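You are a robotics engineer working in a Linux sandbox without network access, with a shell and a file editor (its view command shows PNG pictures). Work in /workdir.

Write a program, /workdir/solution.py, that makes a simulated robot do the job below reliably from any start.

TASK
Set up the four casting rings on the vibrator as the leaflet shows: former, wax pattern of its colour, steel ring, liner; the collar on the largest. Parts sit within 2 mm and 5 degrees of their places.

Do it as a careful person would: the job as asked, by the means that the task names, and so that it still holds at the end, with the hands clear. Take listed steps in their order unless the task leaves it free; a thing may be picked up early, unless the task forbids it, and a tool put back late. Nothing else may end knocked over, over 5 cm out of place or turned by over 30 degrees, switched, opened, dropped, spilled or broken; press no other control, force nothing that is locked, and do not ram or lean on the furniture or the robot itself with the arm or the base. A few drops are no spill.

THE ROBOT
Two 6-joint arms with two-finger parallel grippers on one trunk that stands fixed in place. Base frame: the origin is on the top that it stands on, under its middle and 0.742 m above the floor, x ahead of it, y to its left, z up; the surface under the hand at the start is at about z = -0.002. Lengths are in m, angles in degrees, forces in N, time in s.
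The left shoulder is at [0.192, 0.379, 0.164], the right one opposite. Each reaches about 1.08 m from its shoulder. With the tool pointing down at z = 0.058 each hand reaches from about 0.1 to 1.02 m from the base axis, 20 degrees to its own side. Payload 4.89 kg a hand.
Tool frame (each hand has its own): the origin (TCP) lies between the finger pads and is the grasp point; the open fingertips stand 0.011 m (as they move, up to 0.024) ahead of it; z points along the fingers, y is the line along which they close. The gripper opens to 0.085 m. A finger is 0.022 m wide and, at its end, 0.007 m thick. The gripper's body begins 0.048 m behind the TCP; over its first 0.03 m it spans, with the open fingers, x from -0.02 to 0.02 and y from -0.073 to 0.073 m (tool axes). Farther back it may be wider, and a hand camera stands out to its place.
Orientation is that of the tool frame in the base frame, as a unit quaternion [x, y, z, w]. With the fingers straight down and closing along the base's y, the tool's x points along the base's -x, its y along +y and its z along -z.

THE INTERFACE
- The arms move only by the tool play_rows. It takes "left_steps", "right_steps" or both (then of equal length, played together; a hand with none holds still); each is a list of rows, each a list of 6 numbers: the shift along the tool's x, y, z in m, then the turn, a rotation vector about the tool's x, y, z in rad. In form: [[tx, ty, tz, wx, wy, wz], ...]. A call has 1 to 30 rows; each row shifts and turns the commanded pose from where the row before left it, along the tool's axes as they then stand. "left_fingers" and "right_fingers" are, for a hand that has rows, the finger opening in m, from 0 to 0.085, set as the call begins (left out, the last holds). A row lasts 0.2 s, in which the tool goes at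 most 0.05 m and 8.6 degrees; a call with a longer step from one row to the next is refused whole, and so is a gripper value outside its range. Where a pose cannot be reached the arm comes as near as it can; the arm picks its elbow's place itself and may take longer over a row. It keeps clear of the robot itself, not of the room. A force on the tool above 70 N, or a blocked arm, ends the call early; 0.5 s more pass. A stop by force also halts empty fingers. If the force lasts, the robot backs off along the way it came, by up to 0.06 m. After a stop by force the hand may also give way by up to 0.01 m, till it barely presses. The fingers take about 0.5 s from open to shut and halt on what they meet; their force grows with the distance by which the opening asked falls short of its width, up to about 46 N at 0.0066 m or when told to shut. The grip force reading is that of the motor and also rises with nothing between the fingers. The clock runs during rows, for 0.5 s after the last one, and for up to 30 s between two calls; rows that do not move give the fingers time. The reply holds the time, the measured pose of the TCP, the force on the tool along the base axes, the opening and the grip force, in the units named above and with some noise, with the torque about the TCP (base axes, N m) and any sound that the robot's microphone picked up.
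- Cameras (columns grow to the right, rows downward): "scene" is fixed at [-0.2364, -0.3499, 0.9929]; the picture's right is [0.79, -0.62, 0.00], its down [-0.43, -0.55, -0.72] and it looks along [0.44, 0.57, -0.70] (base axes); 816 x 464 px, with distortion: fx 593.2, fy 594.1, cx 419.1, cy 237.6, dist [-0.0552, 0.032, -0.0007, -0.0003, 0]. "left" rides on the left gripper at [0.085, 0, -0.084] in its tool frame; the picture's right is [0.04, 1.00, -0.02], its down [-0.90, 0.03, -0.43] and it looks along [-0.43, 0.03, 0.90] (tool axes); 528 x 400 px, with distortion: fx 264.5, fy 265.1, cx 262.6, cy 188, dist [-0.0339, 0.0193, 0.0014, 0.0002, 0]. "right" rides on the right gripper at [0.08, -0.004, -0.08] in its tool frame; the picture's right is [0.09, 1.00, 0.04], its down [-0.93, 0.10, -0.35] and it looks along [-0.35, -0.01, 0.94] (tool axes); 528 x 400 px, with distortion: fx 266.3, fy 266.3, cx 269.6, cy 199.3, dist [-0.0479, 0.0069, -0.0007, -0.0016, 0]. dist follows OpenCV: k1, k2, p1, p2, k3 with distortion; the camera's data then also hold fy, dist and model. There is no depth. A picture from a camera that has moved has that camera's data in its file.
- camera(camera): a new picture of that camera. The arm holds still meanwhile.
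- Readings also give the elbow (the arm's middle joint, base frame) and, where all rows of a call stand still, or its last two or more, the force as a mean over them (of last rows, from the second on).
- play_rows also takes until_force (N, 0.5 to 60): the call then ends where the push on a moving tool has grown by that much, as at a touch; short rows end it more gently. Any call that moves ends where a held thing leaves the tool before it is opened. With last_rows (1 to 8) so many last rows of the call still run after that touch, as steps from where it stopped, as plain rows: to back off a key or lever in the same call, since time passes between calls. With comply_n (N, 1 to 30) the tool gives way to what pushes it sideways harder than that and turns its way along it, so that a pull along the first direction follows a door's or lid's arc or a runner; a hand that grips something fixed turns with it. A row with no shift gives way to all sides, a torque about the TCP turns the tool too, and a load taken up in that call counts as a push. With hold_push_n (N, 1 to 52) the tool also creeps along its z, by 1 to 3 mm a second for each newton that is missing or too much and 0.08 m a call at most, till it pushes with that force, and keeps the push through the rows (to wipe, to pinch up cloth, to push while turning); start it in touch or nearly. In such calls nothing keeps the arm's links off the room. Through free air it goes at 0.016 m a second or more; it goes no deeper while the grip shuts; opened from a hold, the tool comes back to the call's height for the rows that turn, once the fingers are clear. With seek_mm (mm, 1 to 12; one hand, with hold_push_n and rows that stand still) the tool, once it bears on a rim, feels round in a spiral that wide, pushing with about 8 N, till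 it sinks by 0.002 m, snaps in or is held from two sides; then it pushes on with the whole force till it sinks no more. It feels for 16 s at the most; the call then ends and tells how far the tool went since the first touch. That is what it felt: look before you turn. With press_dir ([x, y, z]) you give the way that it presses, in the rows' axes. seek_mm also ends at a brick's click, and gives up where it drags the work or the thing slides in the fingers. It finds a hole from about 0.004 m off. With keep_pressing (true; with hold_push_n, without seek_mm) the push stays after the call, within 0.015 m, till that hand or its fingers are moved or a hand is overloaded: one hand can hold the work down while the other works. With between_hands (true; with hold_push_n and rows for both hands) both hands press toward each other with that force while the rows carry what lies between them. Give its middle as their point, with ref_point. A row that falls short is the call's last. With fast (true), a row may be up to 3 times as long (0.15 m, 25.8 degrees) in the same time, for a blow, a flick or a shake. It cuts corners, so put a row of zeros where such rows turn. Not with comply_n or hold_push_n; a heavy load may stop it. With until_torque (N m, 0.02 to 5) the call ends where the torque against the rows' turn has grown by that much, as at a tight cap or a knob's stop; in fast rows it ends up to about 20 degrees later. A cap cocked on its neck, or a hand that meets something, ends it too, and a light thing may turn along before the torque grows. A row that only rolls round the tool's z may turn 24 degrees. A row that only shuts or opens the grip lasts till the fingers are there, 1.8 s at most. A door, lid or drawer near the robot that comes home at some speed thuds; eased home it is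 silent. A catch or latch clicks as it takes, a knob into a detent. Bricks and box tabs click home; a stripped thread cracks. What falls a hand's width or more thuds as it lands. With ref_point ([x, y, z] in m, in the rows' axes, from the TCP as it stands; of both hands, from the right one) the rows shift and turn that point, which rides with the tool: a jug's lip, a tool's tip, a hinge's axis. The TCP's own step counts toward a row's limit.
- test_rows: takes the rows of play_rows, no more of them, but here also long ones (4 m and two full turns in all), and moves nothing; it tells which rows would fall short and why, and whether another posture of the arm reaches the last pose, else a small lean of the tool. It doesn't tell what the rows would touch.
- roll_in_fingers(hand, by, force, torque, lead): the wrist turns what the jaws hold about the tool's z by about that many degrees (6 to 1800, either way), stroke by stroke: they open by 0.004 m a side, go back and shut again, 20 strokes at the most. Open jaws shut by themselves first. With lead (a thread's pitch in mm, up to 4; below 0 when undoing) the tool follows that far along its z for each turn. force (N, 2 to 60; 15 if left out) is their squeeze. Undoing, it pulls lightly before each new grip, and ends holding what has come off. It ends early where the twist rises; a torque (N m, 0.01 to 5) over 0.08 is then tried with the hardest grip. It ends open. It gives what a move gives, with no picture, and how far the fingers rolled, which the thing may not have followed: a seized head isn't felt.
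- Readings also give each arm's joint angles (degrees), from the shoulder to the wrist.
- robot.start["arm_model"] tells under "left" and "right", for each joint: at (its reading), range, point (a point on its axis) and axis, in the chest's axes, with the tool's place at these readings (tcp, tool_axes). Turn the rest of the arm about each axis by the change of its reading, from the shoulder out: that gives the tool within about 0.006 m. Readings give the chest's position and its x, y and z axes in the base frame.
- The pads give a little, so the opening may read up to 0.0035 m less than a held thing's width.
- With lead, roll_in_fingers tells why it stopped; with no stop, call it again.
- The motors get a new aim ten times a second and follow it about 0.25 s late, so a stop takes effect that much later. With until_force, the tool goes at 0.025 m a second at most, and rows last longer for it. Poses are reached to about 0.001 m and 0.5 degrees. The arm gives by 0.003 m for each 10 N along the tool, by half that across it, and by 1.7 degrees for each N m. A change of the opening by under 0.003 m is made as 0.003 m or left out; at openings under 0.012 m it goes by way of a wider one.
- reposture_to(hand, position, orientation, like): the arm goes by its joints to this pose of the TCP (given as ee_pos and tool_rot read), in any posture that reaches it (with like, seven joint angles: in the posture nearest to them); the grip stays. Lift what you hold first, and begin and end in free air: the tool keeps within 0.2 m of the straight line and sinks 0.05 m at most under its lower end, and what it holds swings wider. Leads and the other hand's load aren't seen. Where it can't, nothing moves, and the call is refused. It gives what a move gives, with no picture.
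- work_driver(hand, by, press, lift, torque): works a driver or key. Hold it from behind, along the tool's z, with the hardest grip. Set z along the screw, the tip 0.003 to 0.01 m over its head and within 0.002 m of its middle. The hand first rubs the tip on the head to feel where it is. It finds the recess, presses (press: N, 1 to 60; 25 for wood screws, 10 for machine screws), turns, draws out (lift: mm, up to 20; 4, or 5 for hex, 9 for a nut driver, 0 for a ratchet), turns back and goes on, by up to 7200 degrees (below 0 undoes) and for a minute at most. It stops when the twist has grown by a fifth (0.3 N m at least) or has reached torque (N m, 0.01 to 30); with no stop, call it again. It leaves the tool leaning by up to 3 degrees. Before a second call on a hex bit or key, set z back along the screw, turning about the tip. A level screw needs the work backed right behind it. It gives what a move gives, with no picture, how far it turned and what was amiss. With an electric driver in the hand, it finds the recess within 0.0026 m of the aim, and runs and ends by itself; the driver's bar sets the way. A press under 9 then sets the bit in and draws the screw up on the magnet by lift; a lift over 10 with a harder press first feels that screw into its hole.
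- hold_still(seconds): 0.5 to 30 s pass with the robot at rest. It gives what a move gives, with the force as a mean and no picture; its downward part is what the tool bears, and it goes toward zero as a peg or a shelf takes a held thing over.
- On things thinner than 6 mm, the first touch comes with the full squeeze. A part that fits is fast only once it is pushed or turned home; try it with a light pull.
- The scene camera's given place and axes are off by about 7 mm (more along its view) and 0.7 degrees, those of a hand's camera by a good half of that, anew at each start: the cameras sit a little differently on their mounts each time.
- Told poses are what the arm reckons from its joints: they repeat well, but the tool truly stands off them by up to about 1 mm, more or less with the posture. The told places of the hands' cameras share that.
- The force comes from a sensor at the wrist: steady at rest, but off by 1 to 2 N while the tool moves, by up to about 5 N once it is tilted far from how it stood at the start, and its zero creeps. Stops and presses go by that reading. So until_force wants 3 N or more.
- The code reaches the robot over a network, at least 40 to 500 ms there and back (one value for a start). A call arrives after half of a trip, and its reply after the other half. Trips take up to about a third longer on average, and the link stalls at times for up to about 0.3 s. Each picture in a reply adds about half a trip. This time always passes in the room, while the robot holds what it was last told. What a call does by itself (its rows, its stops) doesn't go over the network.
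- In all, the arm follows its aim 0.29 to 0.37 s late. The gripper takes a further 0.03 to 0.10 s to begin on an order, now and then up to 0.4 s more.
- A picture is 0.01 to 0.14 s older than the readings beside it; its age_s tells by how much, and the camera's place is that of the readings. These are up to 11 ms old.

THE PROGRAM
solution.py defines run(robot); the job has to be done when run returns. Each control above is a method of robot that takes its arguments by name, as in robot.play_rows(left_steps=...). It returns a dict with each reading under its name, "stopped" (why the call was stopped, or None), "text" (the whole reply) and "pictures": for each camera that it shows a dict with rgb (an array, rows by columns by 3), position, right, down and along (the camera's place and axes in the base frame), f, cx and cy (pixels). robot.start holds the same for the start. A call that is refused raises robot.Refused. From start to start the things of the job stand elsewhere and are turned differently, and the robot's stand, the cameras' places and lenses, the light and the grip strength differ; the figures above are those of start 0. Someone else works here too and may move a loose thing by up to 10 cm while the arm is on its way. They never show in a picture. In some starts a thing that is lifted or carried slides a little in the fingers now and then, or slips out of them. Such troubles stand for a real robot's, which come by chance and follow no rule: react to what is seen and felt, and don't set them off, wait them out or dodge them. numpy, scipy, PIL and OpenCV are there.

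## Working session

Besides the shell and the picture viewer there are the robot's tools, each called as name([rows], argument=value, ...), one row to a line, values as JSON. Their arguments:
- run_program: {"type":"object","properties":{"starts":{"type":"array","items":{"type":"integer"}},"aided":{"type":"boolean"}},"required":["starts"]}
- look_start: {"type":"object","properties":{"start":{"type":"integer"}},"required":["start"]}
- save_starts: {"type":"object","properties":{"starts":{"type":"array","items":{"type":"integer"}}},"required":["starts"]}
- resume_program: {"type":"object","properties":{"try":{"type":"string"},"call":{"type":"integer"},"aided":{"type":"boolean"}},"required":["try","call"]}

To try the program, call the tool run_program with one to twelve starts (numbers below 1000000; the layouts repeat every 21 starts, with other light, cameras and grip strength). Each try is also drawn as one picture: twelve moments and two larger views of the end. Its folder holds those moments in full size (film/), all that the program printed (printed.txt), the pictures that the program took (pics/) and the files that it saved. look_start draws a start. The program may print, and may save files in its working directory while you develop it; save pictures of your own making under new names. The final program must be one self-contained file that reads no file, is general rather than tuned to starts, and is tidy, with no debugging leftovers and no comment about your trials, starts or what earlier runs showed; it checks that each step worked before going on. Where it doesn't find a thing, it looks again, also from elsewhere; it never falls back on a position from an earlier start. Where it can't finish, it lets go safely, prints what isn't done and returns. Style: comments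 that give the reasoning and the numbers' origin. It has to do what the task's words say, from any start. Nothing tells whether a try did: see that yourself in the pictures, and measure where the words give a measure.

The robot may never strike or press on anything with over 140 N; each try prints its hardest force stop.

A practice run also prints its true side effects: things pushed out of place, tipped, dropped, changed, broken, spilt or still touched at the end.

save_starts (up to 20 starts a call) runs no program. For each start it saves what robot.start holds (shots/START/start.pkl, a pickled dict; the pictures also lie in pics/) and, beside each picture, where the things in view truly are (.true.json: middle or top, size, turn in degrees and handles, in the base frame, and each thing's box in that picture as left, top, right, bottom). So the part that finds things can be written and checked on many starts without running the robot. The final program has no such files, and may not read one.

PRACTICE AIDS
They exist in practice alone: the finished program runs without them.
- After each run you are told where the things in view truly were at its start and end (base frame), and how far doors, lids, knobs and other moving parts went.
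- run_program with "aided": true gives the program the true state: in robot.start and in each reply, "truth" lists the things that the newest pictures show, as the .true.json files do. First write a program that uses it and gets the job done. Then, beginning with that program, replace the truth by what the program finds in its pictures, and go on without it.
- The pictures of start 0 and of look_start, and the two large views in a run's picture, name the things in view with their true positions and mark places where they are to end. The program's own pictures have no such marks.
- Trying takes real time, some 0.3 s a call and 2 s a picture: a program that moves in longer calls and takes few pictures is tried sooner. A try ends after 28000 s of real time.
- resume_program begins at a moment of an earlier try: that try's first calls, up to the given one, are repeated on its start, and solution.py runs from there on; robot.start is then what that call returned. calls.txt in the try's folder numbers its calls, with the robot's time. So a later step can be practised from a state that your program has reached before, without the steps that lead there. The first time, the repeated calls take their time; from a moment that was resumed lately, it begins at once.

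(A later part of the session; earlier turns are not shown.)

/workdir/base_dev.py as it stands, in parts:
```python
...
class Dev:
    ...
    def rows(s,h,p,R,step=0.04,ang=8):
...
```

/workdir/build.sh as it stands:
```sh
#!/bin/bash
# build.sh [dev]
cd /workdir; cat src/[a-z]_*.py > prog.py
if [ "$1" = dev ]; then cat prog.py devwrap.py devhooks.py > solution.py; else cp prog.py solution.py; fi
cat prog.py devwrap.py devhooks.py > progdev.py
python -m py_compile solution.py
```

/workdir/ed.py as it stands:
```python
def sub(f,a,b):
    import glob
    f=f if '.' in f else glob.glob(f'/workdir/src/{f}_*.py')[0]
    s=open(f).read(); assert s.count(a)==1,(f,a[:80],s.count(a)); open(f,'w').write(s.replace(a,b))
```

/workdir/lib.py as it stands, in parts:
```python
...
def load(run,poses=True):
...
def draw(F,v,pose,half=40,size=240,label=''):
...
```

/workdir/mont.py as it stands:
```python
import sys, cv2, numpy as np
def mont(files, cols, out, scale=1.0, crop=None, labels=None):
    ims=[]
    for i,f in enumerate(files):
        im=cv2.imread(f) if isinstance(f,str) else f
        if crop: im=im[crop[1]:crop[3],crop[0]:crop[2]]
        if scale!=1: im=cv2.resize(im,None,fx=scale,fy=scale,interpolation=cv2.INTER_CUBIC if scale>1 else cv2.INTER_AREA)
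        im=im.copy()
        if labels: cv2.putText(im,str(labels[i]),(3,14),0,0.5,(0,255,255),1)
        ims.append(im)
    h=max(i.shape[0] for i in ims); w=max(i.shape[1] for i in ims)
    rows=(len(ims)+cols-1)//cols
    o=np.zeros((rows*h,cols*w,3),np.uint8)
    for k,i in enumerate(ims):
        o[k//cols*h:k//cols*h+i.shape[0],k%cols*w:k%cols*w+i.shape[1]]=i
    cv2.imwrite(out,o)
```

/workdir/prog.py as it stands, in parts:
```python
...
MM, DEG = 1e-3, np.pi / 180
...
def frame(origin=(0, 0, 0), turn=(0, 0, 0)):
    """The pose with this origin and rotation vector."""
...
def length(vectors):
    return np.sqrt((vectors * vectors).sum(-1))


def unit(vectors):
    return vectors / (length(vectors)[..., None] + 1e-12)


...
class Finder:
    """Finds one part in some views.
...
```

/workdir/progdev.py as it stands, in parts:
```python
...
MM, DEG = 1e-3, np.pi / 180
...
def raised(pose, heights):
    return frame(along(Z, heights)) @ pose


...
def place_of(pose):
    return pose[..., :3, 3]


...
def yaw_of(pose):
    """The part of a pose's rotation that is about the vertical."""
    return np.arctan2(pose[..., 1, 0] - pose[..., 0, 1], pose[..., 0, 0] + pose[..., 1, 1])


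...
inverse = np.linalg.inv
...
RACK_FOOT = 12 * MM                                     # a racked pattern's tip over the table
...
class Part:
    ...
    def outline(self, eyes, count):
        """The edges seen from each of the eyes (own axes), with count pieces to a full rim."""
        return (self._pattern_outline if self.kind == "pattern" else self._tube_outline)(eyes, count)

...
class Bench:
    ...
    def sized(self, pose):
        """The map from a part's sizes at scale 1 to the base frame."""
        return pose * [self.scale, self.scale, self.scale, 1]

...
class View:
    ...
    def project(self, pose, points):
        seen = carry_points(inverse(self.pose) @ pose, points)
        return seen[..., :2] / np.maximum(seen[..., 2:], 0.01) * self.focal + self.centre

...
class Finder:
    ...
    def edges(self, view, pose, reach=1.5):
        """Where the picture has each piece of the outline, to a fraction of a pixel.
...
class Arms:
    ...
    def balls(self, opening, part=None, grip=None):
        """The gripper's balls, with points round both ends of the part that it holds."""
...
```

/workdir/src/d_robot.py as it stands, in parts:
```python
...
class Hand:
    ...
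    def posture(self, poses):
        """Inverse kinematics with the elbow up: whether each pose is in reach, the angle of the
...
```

```bash
cd /workdir && awk '/^==/{n++} n==1||n==5||n==9||n==13||n==17' runs/016_start8/out.txt | sed 's/  */ /g; s/\[ /[/g; s/ \]/]/g' | cut -c1-170
```

```text
== mini yellow former left w 41.2 tilt 8 yaw 68->53 call 100 t 182.1
 see v22 former m 0.98 [-0.3 -0.1 0.][0. 0. 0.] T[-0.1 0.4 0.1] tilt 0 yaw -12.0
 settle 6 [-0.02 0.71 -0.06]
 close under 6.00 read -4.4 F 8.5
 held v23 former m 0.84 [-0. -0. -0.3][0.6 0. -0.1] T[0.2 -0.3 -0.4] tilt 0 yaw -26.0
 held v23 former m 0.93 [1.6 0.2 -2.1][-0.6 1.3 2.6] T[1.2 0.6 -2.5] tilt 0 yaw -26.0
 see v23 seat m 1.00 [-0.1 -0.1 0.][0. 0. 0.]
 held v24 former m 0.84 [0.1 0.2 -0.2][0.5 0.1 -0.2] T[-0.3 0.3 -0.9] tilt 1 yaw -26.0
 held v24 former m 0.92 [1.7 0.5 -2.1][-1.1 1.4 2.2] T[0.9 1.3 -3.] tilt 1 yaw -26.0
 settle 0 [-0.29 -0.12 -0.06]
 held v25 former m 0.82 [-0.1 -0.2 -0.2][-0.1 -0. -0.1] T[-0.2 0.4 -0.5] tilt 1 yaw -27.0
 held v25 former m 0.85 [1.5 -0. -2.][-1. 1.4 1.2] T[0.7 1.3 -2.5] tilt 1 yaw -27.0
 lower True height 1.1 end 0.0 mouth 5.1 stops []
 see v27 former m 0.92 [-0.1 0.2 -0.4][0.7 -0.8 0.] T[-0.1 0.2 -0.] tilt 0 yaw -27.0
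== large red former left w 61.3 tilt 0 yaw 68->68 call 433 t 573.5
 see v74 former m 1.00 [-0.4 -0.1 0.1][0. 0. 0.] T[-0.3 0.4 0.2] tilt 0 yaw -7.0
 settle 4 [0.2 0.02 -0.59]
 close under 6.00 read -5.7 F 5.9
 held v75 former m 0.64 [0.1 0. -0.1][0.4 -0.2 -0.] T[-0.2 -0.2 0.3] tilt 0 yaw -7.0
 held v75 former m 0.89 [1.7 0.4 -2.][0.3 1.1 0.6] T[0.8 1.2 -1.6] tilt 0 yaw -7.0
 see v75 seat m 1.00 [-0.2 0.2 -0.][0. 0. 0.]
 held v76 former m 0.88 [0.1 -0.1 0.1][-0. 0.3 0.1] T[1.3 1.4 -2.9] tilt 1 yaw -6.0
 held v76 former m 0.88 [0.3 -0.1 -0.1][-0.1 0.4 0.8] T[1.3 1.5 -3.1] tilt 1 yaw -6.0
 settle 0 [0.01 -0.31 -0.33]
 held v77 former m 0.80 [0.1 0.4 -0.1][0. -1.9 0.1] T[1.3 1.5 -4.] tilt 4 yaw -6.0
 held v77 former m 0.82 [0.4 0.4 -0.4][-0.1 -2.2 0.6] T[1.4 1.7 -4.3] tilt 4 yaw -6.0
 lower False height 3.6 end 0.0 mouth 5.1 stops [(0.0834, [0.3, -0.4, 0.1]), (0.0827, [1.0, -0.3, 0.4])]
 held v78 former m 0.88 [0.2 -0.3 0.][0. -0.4 0.] T[0.7 1.8 -3.2] tilt 2 yaw -6.0
 held v78 former m 0.88 [0.5 -0.3 -0.4][-0.1 -0.3 0.6] T[0.8 2.1 -3.6] tilt 2 yaw -6.0
 settle 6 [0.53 0.02 0.31]
 held v79 former m 0.79 [-0. 0.1 -0.2][0.4 -2.6 0.] T[1.5 0.8 -5.1] tilt 5 yaw -6.0
 held v79 former m 0.86 [-0. 0. -0.2][0.2 -3.3 0.4] T[1.5 0.8 -5.1] tilt 5 yaw -6.0
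 lower False height 5.7 end 0.0 mouth 5.1 stops [(0.0845, [0.5, -0.2, -0.1])]
 held v80 former m 0.87 [0.2 0.1 0.2][-0. -0.6 0.1] T[1.1 1.4 -3.5] tilt 2 yaw -6.0
 held v80 former m 0.88 [0.2 0.1 0.3][-0.2 -0.7 0.5] T[1.1 1.3 -3.4] tilt 2 yaw -6.0
 settle 6 [0.63 0.58 0.2]
 held v81 former m 0.48 [-0.4 -0.1 -0.5][0.6 -1. 0.3] T[1.4 0.6 -5.2] tilt 5 yaw -6.0
 held v81 former m 0.79 [-0.2 -0.2 0.2][-0.5 -4.2 0.6] T[1.4 0.7 -4.4] tilt 5 yaw -6.0
 lower False height 4.0 end 0.0 mouth 5.1 stops [(0.0833, [-0.2, -0.6, 0.3]), (0.0833, [0.2, -0.5, 0.2])]
 held v82 former m 0.84 [-0.1 0.1 -0.][0.1 0.1 0.2] T[0.9 0.9 -2.7] tilt 1 yaw -5.0
 held v82 former m 0.84 [-0.1 0.1 0.][-0. 0.1 0.6] T[0.9 0.9 -2.6] tilt 1 yaw -5.0
 settle 6 [0.04 -0.54 0.63]
 held v83 former m 0.82 [-0.1 -0.2 -0.2][0.3 0.1 0.1] T[0.8 0.8 -3.] tilt 1 yaw -5.0
 held v83 former m 0.82 [0.5 -0.2 -0.9][0.6 0.8 0.4] T[1. 1.2 -3.8] tilt 1 yaw -5.0
 lower False height 2.6 end 0.0 mouth 5.1 stops [(0.0815, [0.7, -0.1, 0.7]), (0.0815, [0.8, -0.2, 0.8])]
 held v84 former m 0.86 [0.4 -0. 0.3][-0.1 -0. 0.1] T[0.7 0.8 -2.4] tilt 1 yaw -5.0
 held v84 former m 0.85 [0.4 -0. 0.4][-0.4 -0.1 0.5] T[0.7 0.8 -2.3] tilt 1 yaw -5.0
 settle 2 [-0.16 -0.15 0.36]
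 held v85 former m 0.76 [-0.2 0.1 -0.4][0.3 -2.2 -0.] T[1.1 1.1 -5.5] tilt 5 yaw -4.0
 held v85 former m 0.78 [-0.7 0.1 0.2][-0.3 -4.1 0.4] T[1. 0.6 -4.8] tilt 5 yaw -4.0
 lower False height 5.1 end 0.0 mouth 5.1 stops [(0.0838, [0.8, 0.0, -0.1])]
 held v86 former m 0.80 [0.1 -0.1 0.][-0.3 -1.2 -0.1] T[0.9 0.9 -3.9] tilt 3 yaw -5.0
 held v86 former m 0.81 [-0.1 -0.1 0.3][-0.5 -1.8 -0.1] T[0.8 0.8 -3.6] tilt 3 yaw -5.0
 settle 6 [-0.97 0.24 -0.05]
 held v87 former m 0.83 [0.1 0. 0.1][0.3 0. 0.2] T[0.9 1.2 -2.4] tilt 1 yaw -5.0
 held v87 former m 0.81 [0.7 0.1 -0.6][0.3 0.9 0.5] T[1.1 1.6 -3.3] tilt 1 yaw -5.0
 lower False height 3.0 end 0.0 mouth 5.1 stops [(0.0818, [0.9, 0.1, 0.1]), (0.0818, [0.8, 0.2, 0.1])]
 held v88 former m 0.82 [-0. 0.2 -0.][-0.3 -0.4 -0.] T[0.6 0.5 -2.8] tilt 2 yaw -5.0
 held v88 former m 0.82 [-0.1 0.2 0.1][-0.5 -0.5 0.] T[0.6 0.4 -2.7] tilt 2 yaw -5.0
 settle 1 [0.21 -0.18 0.02]
 held v89 former m 0.77 [0.3 -0.1 0.1][0.5 -0.8 0.] T[1.5 0.7 -3.7] tilt 3 yaw -5.0
 held v89 former m 0.79 [0.4 -0.1 0.][1. -1.6 -0.4] T[1.5 0.8 -3.7] tilt 3 yaw -5.0
 lower False height 3.3 end 0.0 mouth 5.1 stops [(0.0823, [0.8, -0.1, -0.7]), (0.082, [0.3, 0.0, -0.3])]
 held v90 former m 0.80 [-0.2 0.1 -0.1][-0.1 -0.6 -0.2] T[1.1 1.1 -3.6] tilt 2 yaw -5.0
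 held v90 former m 0.79 [-0.7 0.1 0.5][-0.4 -1.4 -0.2] T[1. 0.7 -2.9] tilt 2 yaw -5.0
 settle 6 [0.35 0.55 0.52]
 held v91 former m 0.43 [-0.4 -0. -0.4][0.2 -0. 0.1] T[0.3 0.4 -5.1] tilt 5 yaw -5.0
 held v91 former m 0.75 [-0.2 -0.1 0.4][0.2 -4.4 -0.5] T[0.3 0.7 -4.3] tilt 5 yaw -5.0
 lower False height 4.8 end 0.0 mouth 5.1 stops [(0.0839, [0.3, 0.4, -0.7])]
 held v92 former m 0.78 [0.1 -0.2 0.][0. -0.2 -0.1] T[0.5 0.7 -2.2] tilt 1 yaw -5.0
 held v92 former m 0.77 [0.1 -0.2 0.][-0.1 -0.4 -0.] T[0.5 0.6 -2.2] tilt 1 yaw -5.0
 settle 5 [-0.15 -0.01 -0.23]
 held v93 former m 0.57 [-0. 0.5 -0.][-0.3 1.4 -0.2] T[0.7 0.6 -3.4] tilt 2 yaw -5.0
 held v93 former m 0.81 [0.2 0.5 -0.2][0.1 3.2 -1.1] T[0.7 0.9 -3.7] tilt 2 yaw -5.0
 lower False height 4.3 end 0.0 mouth 5.1 stops [(0.0827, [0.6, 0.9, -0.2]), (0.0826, [0.7, 0.8, -0.3])]
 held v94 former m 0.80 [-0.1 -0.1 -0.1][0. -0.2 -0.1] T[1.1 0.7 -1.7] tilt 1 yaw -7.0
 held v94 former m 0.78 [-0.4 -0.1 0.2][0.1 -0.3 -0.4] T[1. 0.5 -1.4] tilt 1 yaw -7.0
 settle 6 [0.21 -0.44 -0.4]
 held v95 former m 0.79 [0.1 -0.3 -0.2][0.3 -1.4 0.1] T[0.3 0.4 -4.5] tilt 5 yaw -7.0
 held v95 former m 0.77 [0. -0.4 -0.][0.2 -3.7 -0.] T[0.1 0.3 -4.2] tilt 5 yaw -7.0
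 lower False height 5.1 end 0.0 mouth 5.1 stops [(0.0836, [0.4, 0.1, -1.1])]
 held v96 former m 0.78 [0.4 0. 0.2][0.1 -0.6 -0.] T[1.1 1.1 -4.2] tilt 3 yaw -7.0
 held v96 former m 0.80 [0.1 -0.1 0.6][0.1 -2.5 -0.3] T[1. 0.9 -3.7] tilt 3 yaw -7.0
 settle 6 [0.06 -0.66 -0.25]
 held v97 former m 0.80 [0.1 0.1 -0.][-0. -0.3 0.1] T[0.5 0.7 -3.6] tilt 3 yaw -7.0
 held v97 former m 0.81 [-0. 0.1 0.1][-0.3 -1.4 0.5] T[0.5 0.6 -3.4] tilt 3 yaw -7.0
 lower False height 4.2 end 0.0 mouth 5.1 stops [(0.0828, [0.4, 0.8, -0.4]), (0.0827, [0.6, 0.5, -1.3])]
 held v98 former m 0.79 [-0.2 0.1 -0.1][0.1 -0.4 0.1] T[1.3 1.1 -3.3] tilt 2 yaw -7.0
 held v98 former m 0.78 [-0.8 0.1 0.5][0. -1.6 -0.3] T[1.1 0.8 -2.5] tilt 2 yaw -7.0
 settle 4 [-0.19 0.06 -0.13]
 held v99 former m 0.78 [-0.1 0.4 -0.][-0.2 -0.1 -0.1] T[1.3 0.8 -3.3] tilt 1 yaw -7.0
 held v99 former m 0.76 [-0.6 0.4 0.5][-0.5 -1. -0.4] T[1.2 0.5 -2.7] tilt 1 yaw -7.0
 lower False height 4.9 end 0.0 mouth 5.1 stops [(0.0832, [-0.2, 0.7, -0.1])]
 held v100 former m 0.80 [0.1 -0.6 0.1][0.2 -0.2 -0.2] T[0.9 0.3 -3.4] tilt 2 yaw -7.0
 held v100 former m 0.77 [-0.2 -0.6 0.4][0.1 -0.6 -0.5] T[0.8 0.1 -3.] tilt 2 yaw -7.0
 settle 6 [-0.15 -0.53 0.17]
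 held v101 former m 0.78 [0.3 0.3 0.1][0. -0.6 0.] T[1.1 0.2 -4.9] tilt 4 yaw -7.0
 held v101 former m 0.76 [-0. 0.2 0.5][-0.2 -2.8 0.3] T[0.9 0.1 -4.3] tilt 4 yaw -7.0
 lower False height 6.5 end 0.0 mouth 5.1 stops [(0.0848, [0.4, 0.5, -1.3])]
The large red former: it does not go in.
 refind [('large red former', array([409., 465., -4.]), {'name': 'red rubber former', 'centre': [0.409, 0.466, 0.004], 'size': [0.061, 0.061, 0.02], 'yaw': -97.0, 'tilt':
== medium blue pattern left w 19.5 tilt 0 yaw -7->-7 call 865 t 1076.2
 see v138 pattern m 0.98 [-0.2 -0. 0.][0. 0. 0.5] T[0.2 -1.3 -1.1] tilt 0 yaw -7.0
 settle 6 [-0.11 0.19 -0.12]
 close under 0.20 read 0.1 F 2.2
 held v139 pattern m 0.88 [0.1 0.2 0.1][-0.4 0.3 -0.1] T[0.2 -1.7 -0.4] tilt 0 yaw -7.0
 held v139 pattern m 0.86 [-0.1 0.2 0.4][-0.6 0.5 -0.3] T[0.1 -1.7 -0.1] tilt 0 yaw -7.0
 see v139 former m 0.99 [0.1 0.3 0.][0. 0. -0.] T[0.7 0.2 -0.4] tilt 0 yaw -39.0
 held v140 pattern m 0.82 [-0.1 -0.1 -0.1][-0.2 0.2 -0.1] T[0.6 -1.8 -0.7] tilt 1 yaw -7.0
 held v140 pattern m 0.84 [0.2 -0.1 -0.5][-0.2 0.5 0.1] T[0.9 -1.9 -1.1] tilt 1 yaw -7.0
 settle 0 [-0.1 0.09 0.24]
 held v141 pattern m 0.79 [-0. -0.3 -0.1][-0. 0.2 -0.] T[0.5 -1.6 -1.2] tilt 0 yaw -7.0
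 held v141 pattern m 0.83 [0.7 -0.3 -1.1][-0.1 1.7 -0.3] T[1.5 -1.8 -2.3] tilt 0 yaw -7.0
 lower True height 0.8 end 0.0 mouth 8.9 stops []
 see v143 pattern m 0.83 [0.4 -0.2 0.7][0.4 0.2 1.] T[0.2 -1.5 -1.1] tilt 0 yaw -7.0
== medium steel ring right w 45.6 tilt 0 yaw 158->158 call 1045 t 1333.0
 see v162 ring m 0.94 [-0.1 0.2 0.1][0. 0. 0.] T[-0.3 -0.3 -0.] tilt 0 yaw 8.0
 settle 6 [0.35 -0.62 0.62]
 close under 2.50 read -0.0 F 18.8
 held v163 ring m 0.94 [-0. -0.4 -0.2][-0.1 0.1 0.] T[0.6 -0.4 -0.4] tilt 0 yaw 8.0
 held v163 ring m 0.95 [0.6 -0.3 -0.8][-0. 0.1 0.] T[0.1 -0.2 -1.] tilt 0 yaw 8.0
 see v163 former m 0.97 [0.2 -0.1 0.][0. 0. -0.] T[0.5 0.3 -0.4] tilt 0 yaw -39.0
 held v164 ring m 0.96 [0.1 -0. -0.][0.1 0.1 0.] T[0.6 -0. 0.1] tilt 0 yaw 8.0
 held v164 ring m 0.96 [0.6 -0. -0.5][0.1 0.1 0.] T[0.2 0.2 -0.4] tilt 0 yaw 8.0
 settle 1 [0.18 0.3 -0.07]
 held v165 ring m 0.94 [-0. -0. -0.1][-0. -0.1 -0.] T[-0.1 0.6 -0.8] tilt 0 yaw 8.0
 held v165 ring m 0.94 [0.3 -0. -0.4][-0.1 -0. 0.] T[-0.4 0.7 -1.1] tilt 0 yaw 8.0
 lower True height 0.5 end 0.0 mouth 9.6 stops [(0.1191, [-0.8, 0.1, 0.2])]
 see v167 ring m 0.92 [-0.6 -0.1 0.4][0.2 0. 0.] T[0.1 0.5 -0.6] tilt 0 yaw 8.0
== medium white liner left w 41.2 tilt 0 yaw -157->-157 call 1254 t 1617.1
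 see v187 liner m 0.97 [-0.1 -0.1 -0.][0. 0. 0.] T[0.3 0.4 -0.4] tilt 0 yaw -30.0
 settle 1 [0.07 -0.06 0.42]
 close under 2.00 read -0.4 F 18.1
 held v188 liner m 0.94 [0.1 0. 0.1][0.2 0.4 0.] T[-0.7 0.3 -0.4] tilt 0 yaw -30.0
 held v188 liner m 0.97 [0.1 0. 0.3][0.2 0.5 0.] T[-0.6 0.4 -0.2] tilt 0 yaw -30.0
 see v188 ring m 0.97 [0.1 -0.3 0.][0. 0. 0.] T[-0. 0.7 -0.3] tilt 0 yaw 8.0
 held v189 liner m 0.84 [-0.2 -0. -0.2][-0. 0.1 0.] T[0. 0.4 -1.1] tilt 0 yaw -30.0
 held v189 liner m 0.84 [-0.3 -0. -0.2][-0. 0.2 0.] T[0. 0.4 -1.1] tilt 0 yaw -30.0
 settle 6 [-0.09 0.23 -0.81]
 lower False height 53.6 end 15.2 mouth 53.4 stops [(0.1769, [1.2, 0.0, 0.3])]
 held v190 liner m 0.73 [0.2 0.2 0.2][0.3 -2.3 -0.] T[-0.3 0.2 -1.5] tilt 3 yaw -30.0
 held v190 liner m 0.92 [0.5 0.2 0.][0.4 -2.7 0.] T[-0.4 0.2 -1.7] tilt 3 yaw -30.0
 settle 6 [-0. -0.51 -0.49]
 lower False height 53.8 end 15.7 mouth 53.4 stops [(0.1771, [1.4, -0.7, 0.0])]
 held v191 liner m 0.95 [-0.3 -0.3 -0.2][0.2 -2. -0.] T[-0.8 -0.3 -1.7] tilt 3 yaw -30.0
 held v191 liner m 0.96 [-0.3 -0.3 -0.2][0.2 -2.1 -0.] T[-0.7 -0.3 -1.7] tilt 3 yaw -30.0
 settle 6 [-0.43 0.31 -0.66]
 lower False height 54.3 end 16.4 mouth 53.4 stops [(0.1774, [0.7, 0.2, 0.7])]
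 held v192 liner m 0.94 [-0. 0.2 0.][0. -1.1 -0.] T[-0.4 -0.1 -1.1] tilt 2 yaw -30.0
 held v192 liner m 0.94 [-0. 0.2 0.][0. -1.1 0.] T[-0.3 -0.1 -1.1] tilt 2 yaw -30.0
 settle 6 [-0.06 0.11 0.47]
 lower False height 54.1 end 16.6 mouth 53.4 stops [(0.1771, [0.8, 0.1, -0.4])]
 held v193 liner m 0.91 [-0. -0.1 -0.][0.2 -0.3 0.] T[-0.2 0. -0.4] tilt 1 yaw -30.0
 held v193 liner m 0.91 [-0.2 -0.1 0.2][0.2 -0.3 0.] T[-0.1 0. -0.3] tilt 1 yaw -30.0
 settle 6 [0.58 -0.51 0.87]
 lower False height 54.4 end 16.7 mouth 53.4 stops [(0.1774, [0.9, -0.1, 0.3])]
 held v194 liner m 0.94 [-0. -0.1 -0.][-0.1 0. -0.] T[0.1 -0.2 -0.2] tilt 0 yaw -30.0
 held v194 liner m 0.94 [-0. -0.1 -0.1][-0.1 0. -0.] T[0.1 -0.3 -0.2] tilt 0 yaw -30.0
 settle 6 [-0.64 0.04 0.42]
 lower False height 54.4 end 16.7 mouth 53.4 stops [(0.1774, [0.6, 0.2, 0.2])]
 held v195 liner m 0.91 [-0.1 -0.2 -0.][0. -0. 0.] T[-0.1 0.1 -0.8] tilt 1 yaw -30.0
 held v195 liner m 0.92 [-0.1 -0.2 0.][0.1 -0. 0.] T[-0.1 0.1 -0.7] tilt 1 yaw -30.0
 settle 6 [0.26 0.56 0.03]
 lower False height 54.5 end 16.8 mouth 53.4 stops [(0.1775, [0.1, 0.2, 0.2])]
 held v196 liner m 0.94 [0.2 0.3 0.2][-0.1 0.1 0.] T[0. -0.1 -0.6] tilt 0 yaw -30.0
 held v196 liner m 0.94 [0.3 0.3 0.2][-0.1 0.1 0.] T[0. -0.1 -0.6] tilt 0 yaw -30.0
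 settle 6 [-0.32 -0.25 0.77]
 lower False height 54.3 end 16.6 mouth 53.4 stops [(0.1774, [1.0, -0.3, 0.6])]
 held v197 liner m 0.94 [-0. -0. 0.][-0. -0. -0.] T[-0. -0.4 -0.6] tilt 1 yaw -31.0
 held v197 liner m 0.94 [-0.1 -0. 0.1][-0. 0. 0.] T[0. -0.4 -0.5] tilt 1 yaw -31.0
 settle 2 [-0.1 -0.1 -0.25]
 lower False height 54.1 end 16.5 mouth 53.4 stops [(0.1773, [0.4, 0.1, 0.3])]
 held v198 liner m 0.94 [-0. 0.1 0.][-0. -0. 0.] T[-0.2 -0.2 -0.2] tilt 1 yaw -31.0
 held v198 liner m 0.94 [-0.1 0.1 0.1][-0. -0. 0.] T[-0.1 -0.2 -0.2] tilt 1 yaw -31.0
 settle 6 [-0.36 0.09 -0.75]
 lower True height 17.0 end 16.5 mouth 53.4 stops []
 see v200 liner m 0.90 [0.3 0.3 0.3][0.2 -0.1 0.] T[0.7 0.5 -0.6] tilt 0 yaw -31.0
```

```bash
cd /workdir && export OMP_NUM_THREADS=1
cat > t11.py <<'E'
from lib import *
def trace(run,a,b):
    D=pickle.load(open(f'runs/{run}/log.pkl','rb')); last=None
    for i,(n,kw,o) in enumerate(D['calls'][:b]):
        if n!='play_rows': 
            if i>=a and n=='camera': print(i,n)
            continue
        h='left' if 'left_steps' in kw else 'right'
        if i>=a:
            R=Rotation.from_quat(last[h+'_tool_rot']).as_matrix(); rows=np.array(kw[h+'_steps']); c=R@rows[:,:3].sum(0)*1000
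            print(i,len(rows),'cmd',c.round(2),'got',((np.array(o[h+'_ee_pos'])-last[h+'_ee_pos'])*1000).round(1),'dt',round(o['time']-last['time'],1),'F',o[h+'_force'],'w',o[h+'_grip_width'],o[h+'_grasp_force'],kw.get(h+'_fingers') and round(kw[h+'_fingers'],4),(o['stopped'] or '')[11:50])
        last=o
if __name__=='__main__': trace(sys.argv[1],int(sys.argv[2]),int(sys.argv[3]))
E
python t11.py 016_start8 1318 1345 | sed 's/  */ /g; s/\[ /[/g; s/ \]/]/g' | cut -d' ' -f1-12
```

```text
1318 3 cmd [0.37 0.48 -4.] got [0.2 0.1 -4.1] dt 2.1
1319 1 cmd [0.08 -0.25 0.2] got [-0.1 0. 0.1] dt 1.0
1320 1 cmd [0.14 -0.25 0.14] got [0.5 -0.5 1.] dt 1.1
1321 1 cmd [-0.35 0.24 -0.46] got [-0.1 0. -1.1] dt 1.2
1322 1 cmd [-0.29 0.24 0.2] got [-0.6 0.8 0.] dt 1.1
1323 1 cmd [0.07 -0.24 0.2] got [0. 0. 0.] dt 1.1
1324 1 cmd [0.07 -0.24 0.2] got [0.7 -0.9 1.2] dt 1.1
1325 21 cmd [-0.01 0.04 -40.23] got [-0.3 -0.5 -1.9] dt 1.5
1326 2 cmd [-0.7 0.55 5.03] got [-0.8 0.4 4.5] dt 1.3
1327 1 cmd [0. -0. 0.] got [0. 0. 0.] dt 1.1
1328 camera
1329 3 cmd [-0.61 -0.23 -4.04] got [-0.6 0.7 -3.7] dt 2.1
1330 1 cmd [0.03 -0.44 0.11] got [-0.6 -0.9 0.1] dt 1.1
1331 1 cmd [0.39 0.1 0.05] got [1.5 0. -0.2] dt 1.1
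1332 1 cmd [-0.51 0.1 0.17] got [-0.2 -0.1 0.] dt 1.1
1333 1 cmd [-0.39 0.16 0.17] got [-1. 0.6 0.] dt 1.0
1334 1 cmd [0.21 -0.2 0.17] got [-0.3 -0.3 0.8] dt 1.1
1335 1 cmd [0.39 -0.02 -0.31] got [0. 0. -0.1] dt 1.1
1336 20 cmd [0.03 -0.03 -39.78] got [0.8 -0.8 -1.4] dt 1.5
1337 2 cmd [0.6 0.84 4.99] got [1. 1.2 4.2] dt 1.3
1338 1 cmd [0. 0. 0.] got [0.1 0. -0.1] dt 1.1
1339 camera
1340 3 cmd [0.75 -0.52 -4.04] got [0. 0.2 -3.8] dt 2.0
1341 1 cmd [0.45 -0.82 0.39] got [0.2 -1.7 1.] dt 1.1
1342 1 cmd [0.32 0.2 -0.2] got [0.2 0.2 -0.2] dt 1.1
1343 1 cmd [0.21 0.08 -0.08] got [0.5 0.9 -0.1] dt 1.1
1344 1 cmd [-0.09 -0.46 -0.02] got [-0.5 -0.8 0.] dt 1.1
```

```bash
cd /workdir && export OMP_NUM_THREADS=1 && cat > t12.py <<'E'
from lib import *
Q=[]
for st in (1,2,5,6,8,11):
    D,b,arms,view=load(f'016_start{st}'); H={h.name:h for h in arms.hands}; q={'left':[],'right':[]}; last=None
    for i,(n,kw,o) in enumerate(D['calls']):
        if n!='play_rows': continue
        h='left' if 'left_steps' in kw else 'right'
        if o['stopped'] and 'left the tool' in o['stopped']: print(st,i,'slip w',last[h+'_grip_width'],last[h+'_grasp_force'],'->',o[h+'_grip_width'],o[h+'_grasp_force'],'dz',round(o[h+'_ee_pos'][2]-last[h+'_ee_pos'][2],4),[l for l in o['text'].split('\n') if 'sound' in l or 'heard' in l])
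        last=o
        if np.abs(kw[h+'_steps']).sum()<1e-6: continue
        P=frame(o[h+'_ee_pos'],Rotation.from_quat(o[h+'_tool_rot']).as_rotvec()); r=H[h].posture(P)[2]
        u=r[2][1]-r[2][0]; up=r[3][1]-r[3][0]; fo=r[5][1]-r[5][0]
        q[h].append([np.arctan2(u[1],u[0]),np.arccos(up[2]/length(up)),np.arccos(unit(up)@unit(fo))])
    for h in q:
        a=np.array(q[h])/DEG
        if len(a)>250:
            per=np.exp(np.linspace(np.log(.04),np.log(.3),60000))
            out=[]
            for j in range(3):
                s=np.concatenate([np.abs(np.exp(2j*np.pi*a[:,j][None]/p[:,None]).mean(1)) for p in np.array_split(per,30)]); out.append((round(float(per[s.argmax()]),4),round(float(s.max()),2)))
            print(st,h,len(a),out)
E
python t12.py
```

```text
1 left 272 [(0.1548, 0.26), (0.1175, 0.21), (0.0736, 0.2)]
1 right 281 [(0.1602, 0.27), (0.1776, 0.23), (0.239, 0.21)]
2 left 259 [(0.2943, 0.24), (0.0973, 0.2), (0.0639, 0.19)]
6 108 slip w 0.0355 4.5 -> 0.0352 4.0 dz 0.0 []
6 109 slip w 0.0352 4.0 -> 0.0345 7.7 dz 0.0107 []
6 134 slip w 0.0355 5.3 -> 0.0345 8.0 dz -0.0002 []
6 318 slip w 0.0348 9.2 -> 0.0325 0.1 dz 0.0 []
6 343 slip w 0.0435 4.0 -> 0.0413 14.2 dz -0.0005 []
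6 344 slip w 0.0413 14.2 -> 0.0395 0.1 dz 0.0146 []
6 369 slip w 0.0435 3.1 -> 0.0408 10.7 dz -0.0005 []
6 615 slip w 0.056 2.7 -> 0.0525 11.0 dz -0.001 []
6 616 slip w 0.0525 11.0 -> 0.0555 3.1 dz 0.0082 []
6 641 slip w 0.056 2.9 -> 0.0535 5.6 dz -0.0006 []
6 795 slip w 0.0367 17.5 -> 0.0345 0.0 dz 0.098 ['heard: thud']
6 left 312 [(0.1968, 0.23), (0.272, 0.17), (0.0781, 0.17)]
8 left 723 [(0.0992, 0.15), (0.083, 0.13), (0.1234, 0.12)]
11 109 slip w 0.0372 5.8 -> 0.0359 7.8 dz -0.0003 []
11 279 slip w 0.0421 9.7 -> 0.0411 0.0 dz 0.0139 []
11 489 slip w 0.0541 0.0 -> 0.0447 0.9 dz -0.0004 []
11 742 slip w 0.0567 3.4 -> 0.0551 5.5 dz -0.0009 []
11 left 496 [(0.0435, 0.16), (0.0436, 0.13), (0.0465, 0.14)]
```

```bash
cd /workdir && export OMP_NUM_THREADS=1 && cat >> lib.py <<'E'
def refit(D,b,view,f):
    for p in b.parts+b.seats: p.pose=f['poses'][p.name]
    b.boxes=f['boxes']; part=next(p for p in b.parts+b.seats if p.name==f['part'])
    F=Finder(b,part,[view(k) for k in range(f['view']-f['n']+1,f['view']+1)]); F.shape=f['shape']; return F
E
cat > t13.py <<'E'
from lib import *
ims=[]
for st in (2,5,1):
    D,b,arms,view=load(f'016_start{st}')
    for f in D['fits']:
        if f['match']<.5 and f['pivot'] is None:
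            F=refit(D,b,view,f); ims.append(draw(F,F.views[-1],f['got'],90,260,f"{st} v{f['view']} {f['part']} {f['match']:.2f}"))
mont(ims,5,'tmp/m.png')
E
python t13.py; awk '/^== mini yellow pattern/{n=1;print;next} /^==/{n=0} n' runs/016_start1/out.txt | sed 's/  */ /g; s/\[ /[/g; s/ \]/]/g' | cut -c1-130 | head -16;  awk '/^== small green pattern/{n=1;print;next} /^==/{n=0} n' runs/016_start8/out.txt | sed 's/  */ /g; s/\[ /[/g; s/ \]/]/g' | cut -c1-130 | head -13
```

```text
== mini yellow pattern left w 11.7 tilt 0 yaw 160->162 call 302 t 426.8
 see v52 pattern m 0.74 [-0.1 -0.1 -0.][0. 0. 0.] T[-0.1 0.3 -1.4] tilt 0 yaw -3.0
 settle 0 [-0.14 0.06 -0.38]
 close under 0.59 read -0.1 F 3.7
 held v53 pattern m 0.63 [0.2 -0.1 0.1][0. 0.2 -0.] T[0.7 0.6 -0.4] tilt 0 yaw -3.0
 held v53 pattern m 0.53 [0.7 0.1 -0.1][-0.3 0.8 0.] T[0.3 0.9 -0.7] tilt 0 yaw -3.0
 see v53 former m 0.85 [0.2 -0.3 0.][0. 0. 0.] T[0.3 0.5 -0.5] tilt 0 yaw -4.0
 held v54 pattern m 0.42 [0. 0.2 0.][-0.1 0.1 0.] T[0.3 0.9 -1.2] tilt 0 yaw -3.0
 held v54 pattern m 0.80 [6.5 -0.2 5.6][0.5 -5.9 0.] T[-6.1 2.7 4.4] tilt 0 yaw -3.0
 settle 6 [0.28 0.07 -0.7]
 held v55 pattern m 0.18 [0. -0.2 0.][0. -0. -0.1] T[-6.6 2.5 7.] tilt 4 yaw -4.0
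 held v55 pattern m 0.54 [-1. -0.2 1.1][0.5 -10.2 -0.3] T[-5.1 2. 9.2] tilt 4 yaw -4.0
 lower True height -1.8 end 0.0 mouth 9.1 stops [(0.1131, [0.1, -0.8, 0.5]), (0.1108, [0.1, -0.2, 2.3])]
 see v57 pattern m 0.84 [0.5 0.2 0.1][0.9 0.2 0.] T[-28.2 13.5 -14.8] tilt 122 yaw -32.0
== small green pattern left w 19.5 tilt 8 yaw 173->173 call 736 t 929.1
 see v120 pattern m 0.82 [-0.1 -0.2 0.][0. 0. 1.3] T[0.4 0.3 -0.8] tilt 0 yaw -7.0
 settle 6 [-0.7 -0.29 -0.4]
 close under 0.46 read 0.1 F 3.2
 held v121 pattern m 0.64 [-0.2 0.5 -0.1][-0. -0.2 -0.1] T[0.2 0. -0.6] tilt 0 yaw -7.0
 held v121 pattern m 0.74 [-0. 0.3 -1.2][-0.4 0.9 0.6] T[-0.3 0.1 -1.7] tilt 0 yaw -7.0
 see v121 former m 0.92 [-0.6 -0.4 0.][0. 0. 0.] T[0.3 1. -0.4] tilt 0 yaw 4.0
 held v122 pattern m 0.61 [0.2 -0.2 0.1][-0.6 0.4 0.2] T[-0.2 0. -1.] tilt 0 yaw -7.0
 held v122 pattern m 0.75 [1.4 -0.3 -1.2][0.1 3.3 0.5] T[-2.1 0.1 -2.2] tilt 0 yaw -7.0
 settle 6 [-0.04 0.42 -0.16]
 held v123 pattern m 0.74 [-0.1 -0. -0.1][-0.3 -0.1 0.1] T[-2.2 0.2 -1.5] tilt 3 yaw -7.0
 held v123 pattern m 0.80 [1.2 0.1 -1.8][0. -3.6 0.2] T[-3.1 0.3 -2.9] tilt 3 yaw -7.0
 lower False height 10.1 end 0.0 mouth 8.9 stops [(0.1173, [0.6, -0.8, 0.5])]
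```

View /workdir/tmp/m.png

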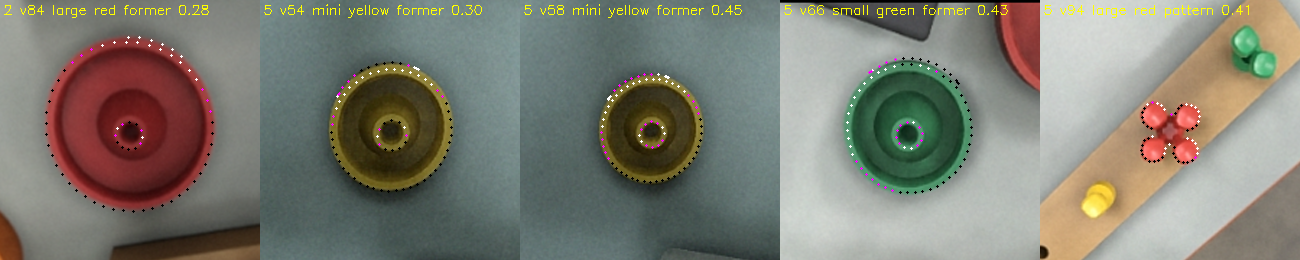

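```bash
cd /workdir && export OMP_NUM_THREADS=1 && cat > t13.py <<'E'
from lib import *
ims=[]
for st in (1,8):
    D,b,arms,view=load(f'016_start{st}'); seen=set()
    for f in D['fits']:
        if f['pivot'] is not None and f['part'] not in seen and ('pattern' in f['part'] or 'former' in f['part'] and st==8):
            seen.add(f['part']); F=refit(D,b,view,f); ims.append(draw(F,F.views[-1],f['pose'],50 if 'pattern' in f['part'] else 80,320,f"{st} v{f['view']} {f['part']} {f['match']:.2f}"))
        if st==1 and f['view'] in (54,57) and f['view'] not in seen:
            seen.add(f['view']); F=refit(D,b,view,f)
            for v in F.views: ims.append(draw(F,v,f['got'],60,320,f"{st} v{f['view']} {f['part']} {f['match']:.2f}"))
mont(ims,5,'tmp/m.png')
E
python t13.py; python t11.py 016_start6 340 346 | sed 's/  */ /g; s/\[ /[/g; s/ \]/]/g'; python - <<'E'
import pickle
D=pickle.load(open('/workdir/runs/016_start11/log.pkl','rb'))
for a,b in ((105,140),(275,281),(300,330)): print([(round(o['left_grip_width']*1000,1),o['left_grasp_force']) for n,kw,o in D['calls'][a:b] if n=='play_rows'])
E
```

```text
340 6 cmd [-41.45 25.97 -0.11] got [-41.8 26.7 -0.5] dt 2.4 F [0.4, -0.9, 0.4] w 0.0532 0.1 None 
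341 13 cmd [0.08 -0.1 -60.5] got [0.3 -0.2 -61.] dt 3.3 F [-0.7, -0.6, 0.9] w 0.0532 0.0 None 
342 3 cmd [-0. 0. -0.] got [-0.1 0. 0.4] dt 1.6 F [-0.3, -0.8, 2.2] w 0.0435 4.0 0.0425 
343 3 cmd [-0. 0. -0.] got [-0.1 0. -0.5] dt 1.6 F [0.5, -0.4, 0.9] w 0.0413 14.2 0.0392 row 3 (left hand): the held thing left 
344 5 cmd [0. -0. 15.] got [0.3 -0.1 14.6] dt 1.4 F [-0.2, -0.1, 0.1] w 0.0395 0.1 None row 5 (left hand): the held thing left 
345 1 cmd [0. 0. 0.] got [-0.2 0. 0.4] dt 1.0 F [-0.2, -0.2, 0.2] w 0.0395 0.1 None 
[(48.4, 0.0), (48.4, 0.2), (37.2, 5.8), (35.9, 7.8), (35.1, 9.7), (35.1, 10.1), (35.1, 9.5), (35.1, 9.9), (35.1, 9.8), (35.1, 8.8), (35.1, 9.7), (35.1, 9.6), (35.1, 9.6), (35.1, 9.1), (35.1, 9.4), (35.1, 9.3), (35.1, 9.0), (35.1, 10.2), (35.1, 10.4), (35.1, 9.7), (35.1, 9.9), (35.1, 9.9), (35.1, 10.2), (35.1, 9.5), (35.1, 10.2)]
[(54.9, 0.1), (54.9, 0.1), (43.7, 5.4), (42.1, 9.7), (41.1, 0.0), (41.1, 0.1)]
[(55.1, 0.1), (55.1, 0.1), (55.1, 0.0), (55.1, 0.0), (44.5, 1.8), (40.8, 12.0), (40.3, 11.5), (40.3, 11.7), (40.3, 11.6), (40.3, 11.8), (40.3, 11.6), (40.3, 11.3), (40.3, 11.5), (40.3, 11.4), (40.3, 11.1), (40.3, 11.7), (40.3, 12.3), (40.3, 12.3), (40.8, 11.4), (40.3, 12.1), (40.3, 11.6), (40.3, 11.7), (40.3, 11.8)]
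```

View /workdir/tmp/m.png

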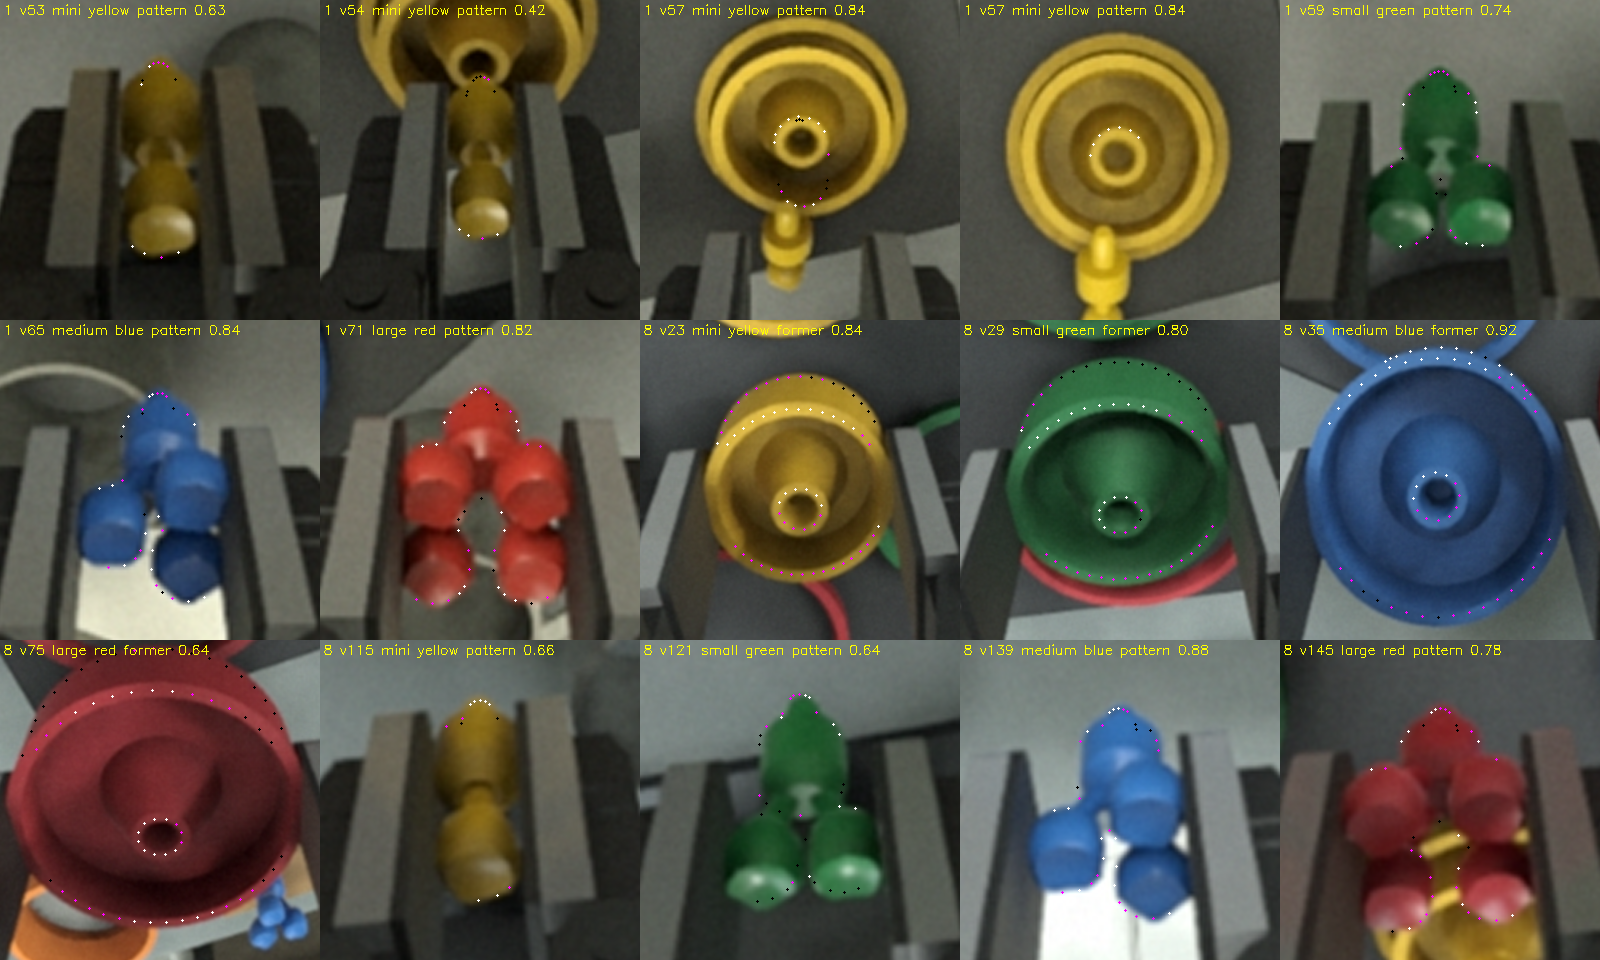

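```bash
cd /workdir && export OMP_NUM_THREADS=1
python - <<'E'
from ed import sub
sub('b','''            # Wax before wax shows hardly any edge, so only the rim of the whole figure counts.
            rays, others = unit(outer - eyes[:, None]), middles - eyes[:, None]
            misses = (others * others).sum(-1)[:, None] - (rays @ np.swapaxes(others, 1, 2)) ** 2
            free = np.delete(misses > (radii + 1.0 * MM) ** 2, index, -1).all(-1)
''','''            # For what they hide of each other, the lumps count as balls.
            rays, others = unit(outer - eyes[:, None]), middles - eyes[:, None]
            ranges = length(others)[:, None]
            misses = ranges ** 2 - (rays @ np.swapaxes(others, 1, 2)) ** 2
            free = ((misses > (1.17 * radii) ** 2) | (ranges >= ranges[..., index, None])).all(-1)
''')
E
bash build.sh dev; cat > t14.py <<'E'
from lib import *
import progdev as G
items=[]; fo=[]
for st in (1,2,5,6,8,11):
    D,b,arms,view=load(f'016_start{st}'); seen=set()
    for f in D['fits']:
        mode='held' if f['pivot'] is not None else 'placed' if f['n']==2 else 'rack'
        if (f['part'],mode) in seen: continue
        seen.add((f['part'],mode))
        if 'pattern' in f['part'] and not(st==1 and f['view']==57):
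            F=refit(D,b,view,f); import copy; F.bench=copy.deepcopy(b); F.part=next(p for p in F.bench.parts if p.name==f['part'])
            pose=f['pose'].copy()
            if mode!='held': pose=frame([*f['got'][:2,3],pose[2,3] if mode=='placed' else b.table+RACK_FOOT*b.scale],yaw_of(b.vibrator)*Z)
            if mode=='rack': dz=f['got'][2,3]-pose[2,3]
            if mode=='held': pose=raised(pose,-dz)
            items.append((F,pose,mode))
        if 'former' in f['part'] and mode=='held':
            F=refit(D,b,view,f); v=F.views[0]; g=inverse(v.tool)@f['pose']; sq=1-np.linalg.det(f['shape'][:3,:3])/b.scale**3
            def shape(x): 
                S=np.eye(4); S[:3,:3]=g[:3,:3].T@np.diag(1+x[:3]/100)@g[:3,:3]; return frame(x[3:6]*MM)@f['pose']@b.sized(S)
            x=np.array([0,-sq*100,0,0,0,0.]); F.shape=np.eye(4)
            for r in (2.5,2,1.5):
                e=F.edges(v,shape(x),r)
                x=least_squares(lambda x:np.concatenate([((v.project(shape(x),e.points)-e.pixels)*e.normals).sum(1)/e.doubt,x[3:]*[3,3,10],[(x[1]+sq*100),x[2]*.3]]),x,loss='soft_l1').x
            fo.append([sq*100,*x])
print(np.array(fo).round(1)[::2],np.mean(fo,0))
names='pegr tip hubr hub0 hub1 r0 r1 r2 r3 r4 r5 h0 h1 s0 s1 s2 placed'.split()
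x0=np.array([2.4,-1,5.5,8.5,16.5,2,3.5,4.4,4.5,4.1,3.2,22.8,31.7,8.5,6.5,4.9,0])
def setp(x):
    p=dict(zip(names,x)); r=p['pegr']
    G.PEG=np.array([[.4*r,p['tip']+.08*r],[.85*r,p['tip']+.47*r],[r,p['tip']+r],[r,p['hub0']]])*MM; G.HUB=np.array([[p['hubr'],p['hub0']],[p['hubr'],p['hub1']]])*MM
    G.HEAD=np.column_stack([x[5:11],p['h0']+(p['h1']-p['h0'])*np.array([0,.17,.45,.68,.88,1])])*MM; G.HEAD_SPREAD=np.array([*x[13:16],0])*MM
n=len(x0); x=np.concatenate([x0,np.zeros(2*len(items))])
def model(k,x):
    F,pose,mode=items[k]; return frame([*x[n+2*k:n+2*k+2]*MM,x[16]*MM*(mode=='placed')])@pose
def outer(F,v,pose): return F.part.outline(place_of(inverse(pose@F.shape)@v.pose)[None],48).outer[0]
for it in range(4):
    setp(x[:n]); M=[]
    for k,(F,pose,mode) in enumerate(items):
        for v in F.views:
            e=F.edges(v,model(k,x),2)
            if e: M.append((k,v,e,length(e.points[:,None]-outer(F,v,model(k,x))).argmin(1)))
    def res(x):
        setp(x[:n]); return np.concatenate([((v.project(model(k,x)@items[k][0].shape,outer(items[k][0],v,model(k,x))[ix])-e.pixels)*e.normals).sum(1)/np.maximum(e.doubt,.4) for k,v,e,ix in M]+[(x[:n]-x0)*2,x[n:]*4])
    rows=np.concatenate([np.full(len(ix),k) for k,v,e,ix in M]); sp=np.zeros((len(rows)+len(x),len(x)),bool); sp[:,:n]=True; sp[np.arange(len(rows)),n+2*rows]=sp[np.arange(len(rows)),n+2*rows+1]=True; sp[len(rows):]|=np.eye(len(x),dtype=bool)
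    r=least_squares(res,x,loss='soft_l1',jac_sparsity=sp,max_nfev=5); x=r.x; print(round(r.cost),len(rows),np.median(np.abs(r.fun[r.fun!=0]))*.4)
print(dict(zip(names,x[:n].round(2).tolist())))
setp(x[:n]); mont([draw(F,v,model(k,x),45,240,mode) for k,(F,p,mode) in enumerate(items) for v in F.views][:18],6,'tmp/m.png')
E
python t14.py
```

```text
[[  8.3  -0.5  -9.1   5.2  -0.9  -0.8  -0. ]
 [  8.    5.1  -6.7  -7.2   1.4   0.    0. ]
 [ 15.5  -0.1 -14.4   9.2   0.1  -0.1   0. ]
 [ 10.9 -27.8  -5.6  18.9   1.9  -0.2  -0. ]
 [ 14.5   0.3 -12.3   5.3   0.3  -0.3  -0. ]
 [ 12.2  -1.2 -17.   -1.3   0.2  -0.   -0. ]
 [  9.7   3.8 -10.    2.   -0.3   1.2  -0. ]
 [  8.    1.9  -9.6   4.    0.7   0.7  -0. ]
 [  9.7  -0.3  -8.6   8.2  -0.9   0.5  -0. ]
 [  9.2  -0.2  -6.8   4.5  -0.4  -0.5  -0. ]
 [ 13.4  -1.2 -11.4   5.5  -0.4   0.4  -0. ]
 [  7.5   0.   -7.1   5.8   0.4   0.4  -0. ]] [10.41 -0.75 -9.28  4.74  0.03 -0.02 -0.01]
1097 3054 0.3124303823419586
1407 3069 0.335815640765595
1562 3097 0.3490331657410217
1609 3096 0.34867743484324404
{'pegr': 3.27, 'tip': 0.02, 'hubr': 5.49, 'hub0': 7.41, 'hub1': 16.43, 'r0': 2.0, 'r1': 4.05, 'r2': 4.38, 'r3': 4.3, 'r4': 4.22, 'r5': 3.28, 'h0': 23.4, 'h1': 31.97, 's0': 8.75, 's1': 6.83, 's2': 5.18, 'placed': 0.62}
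```

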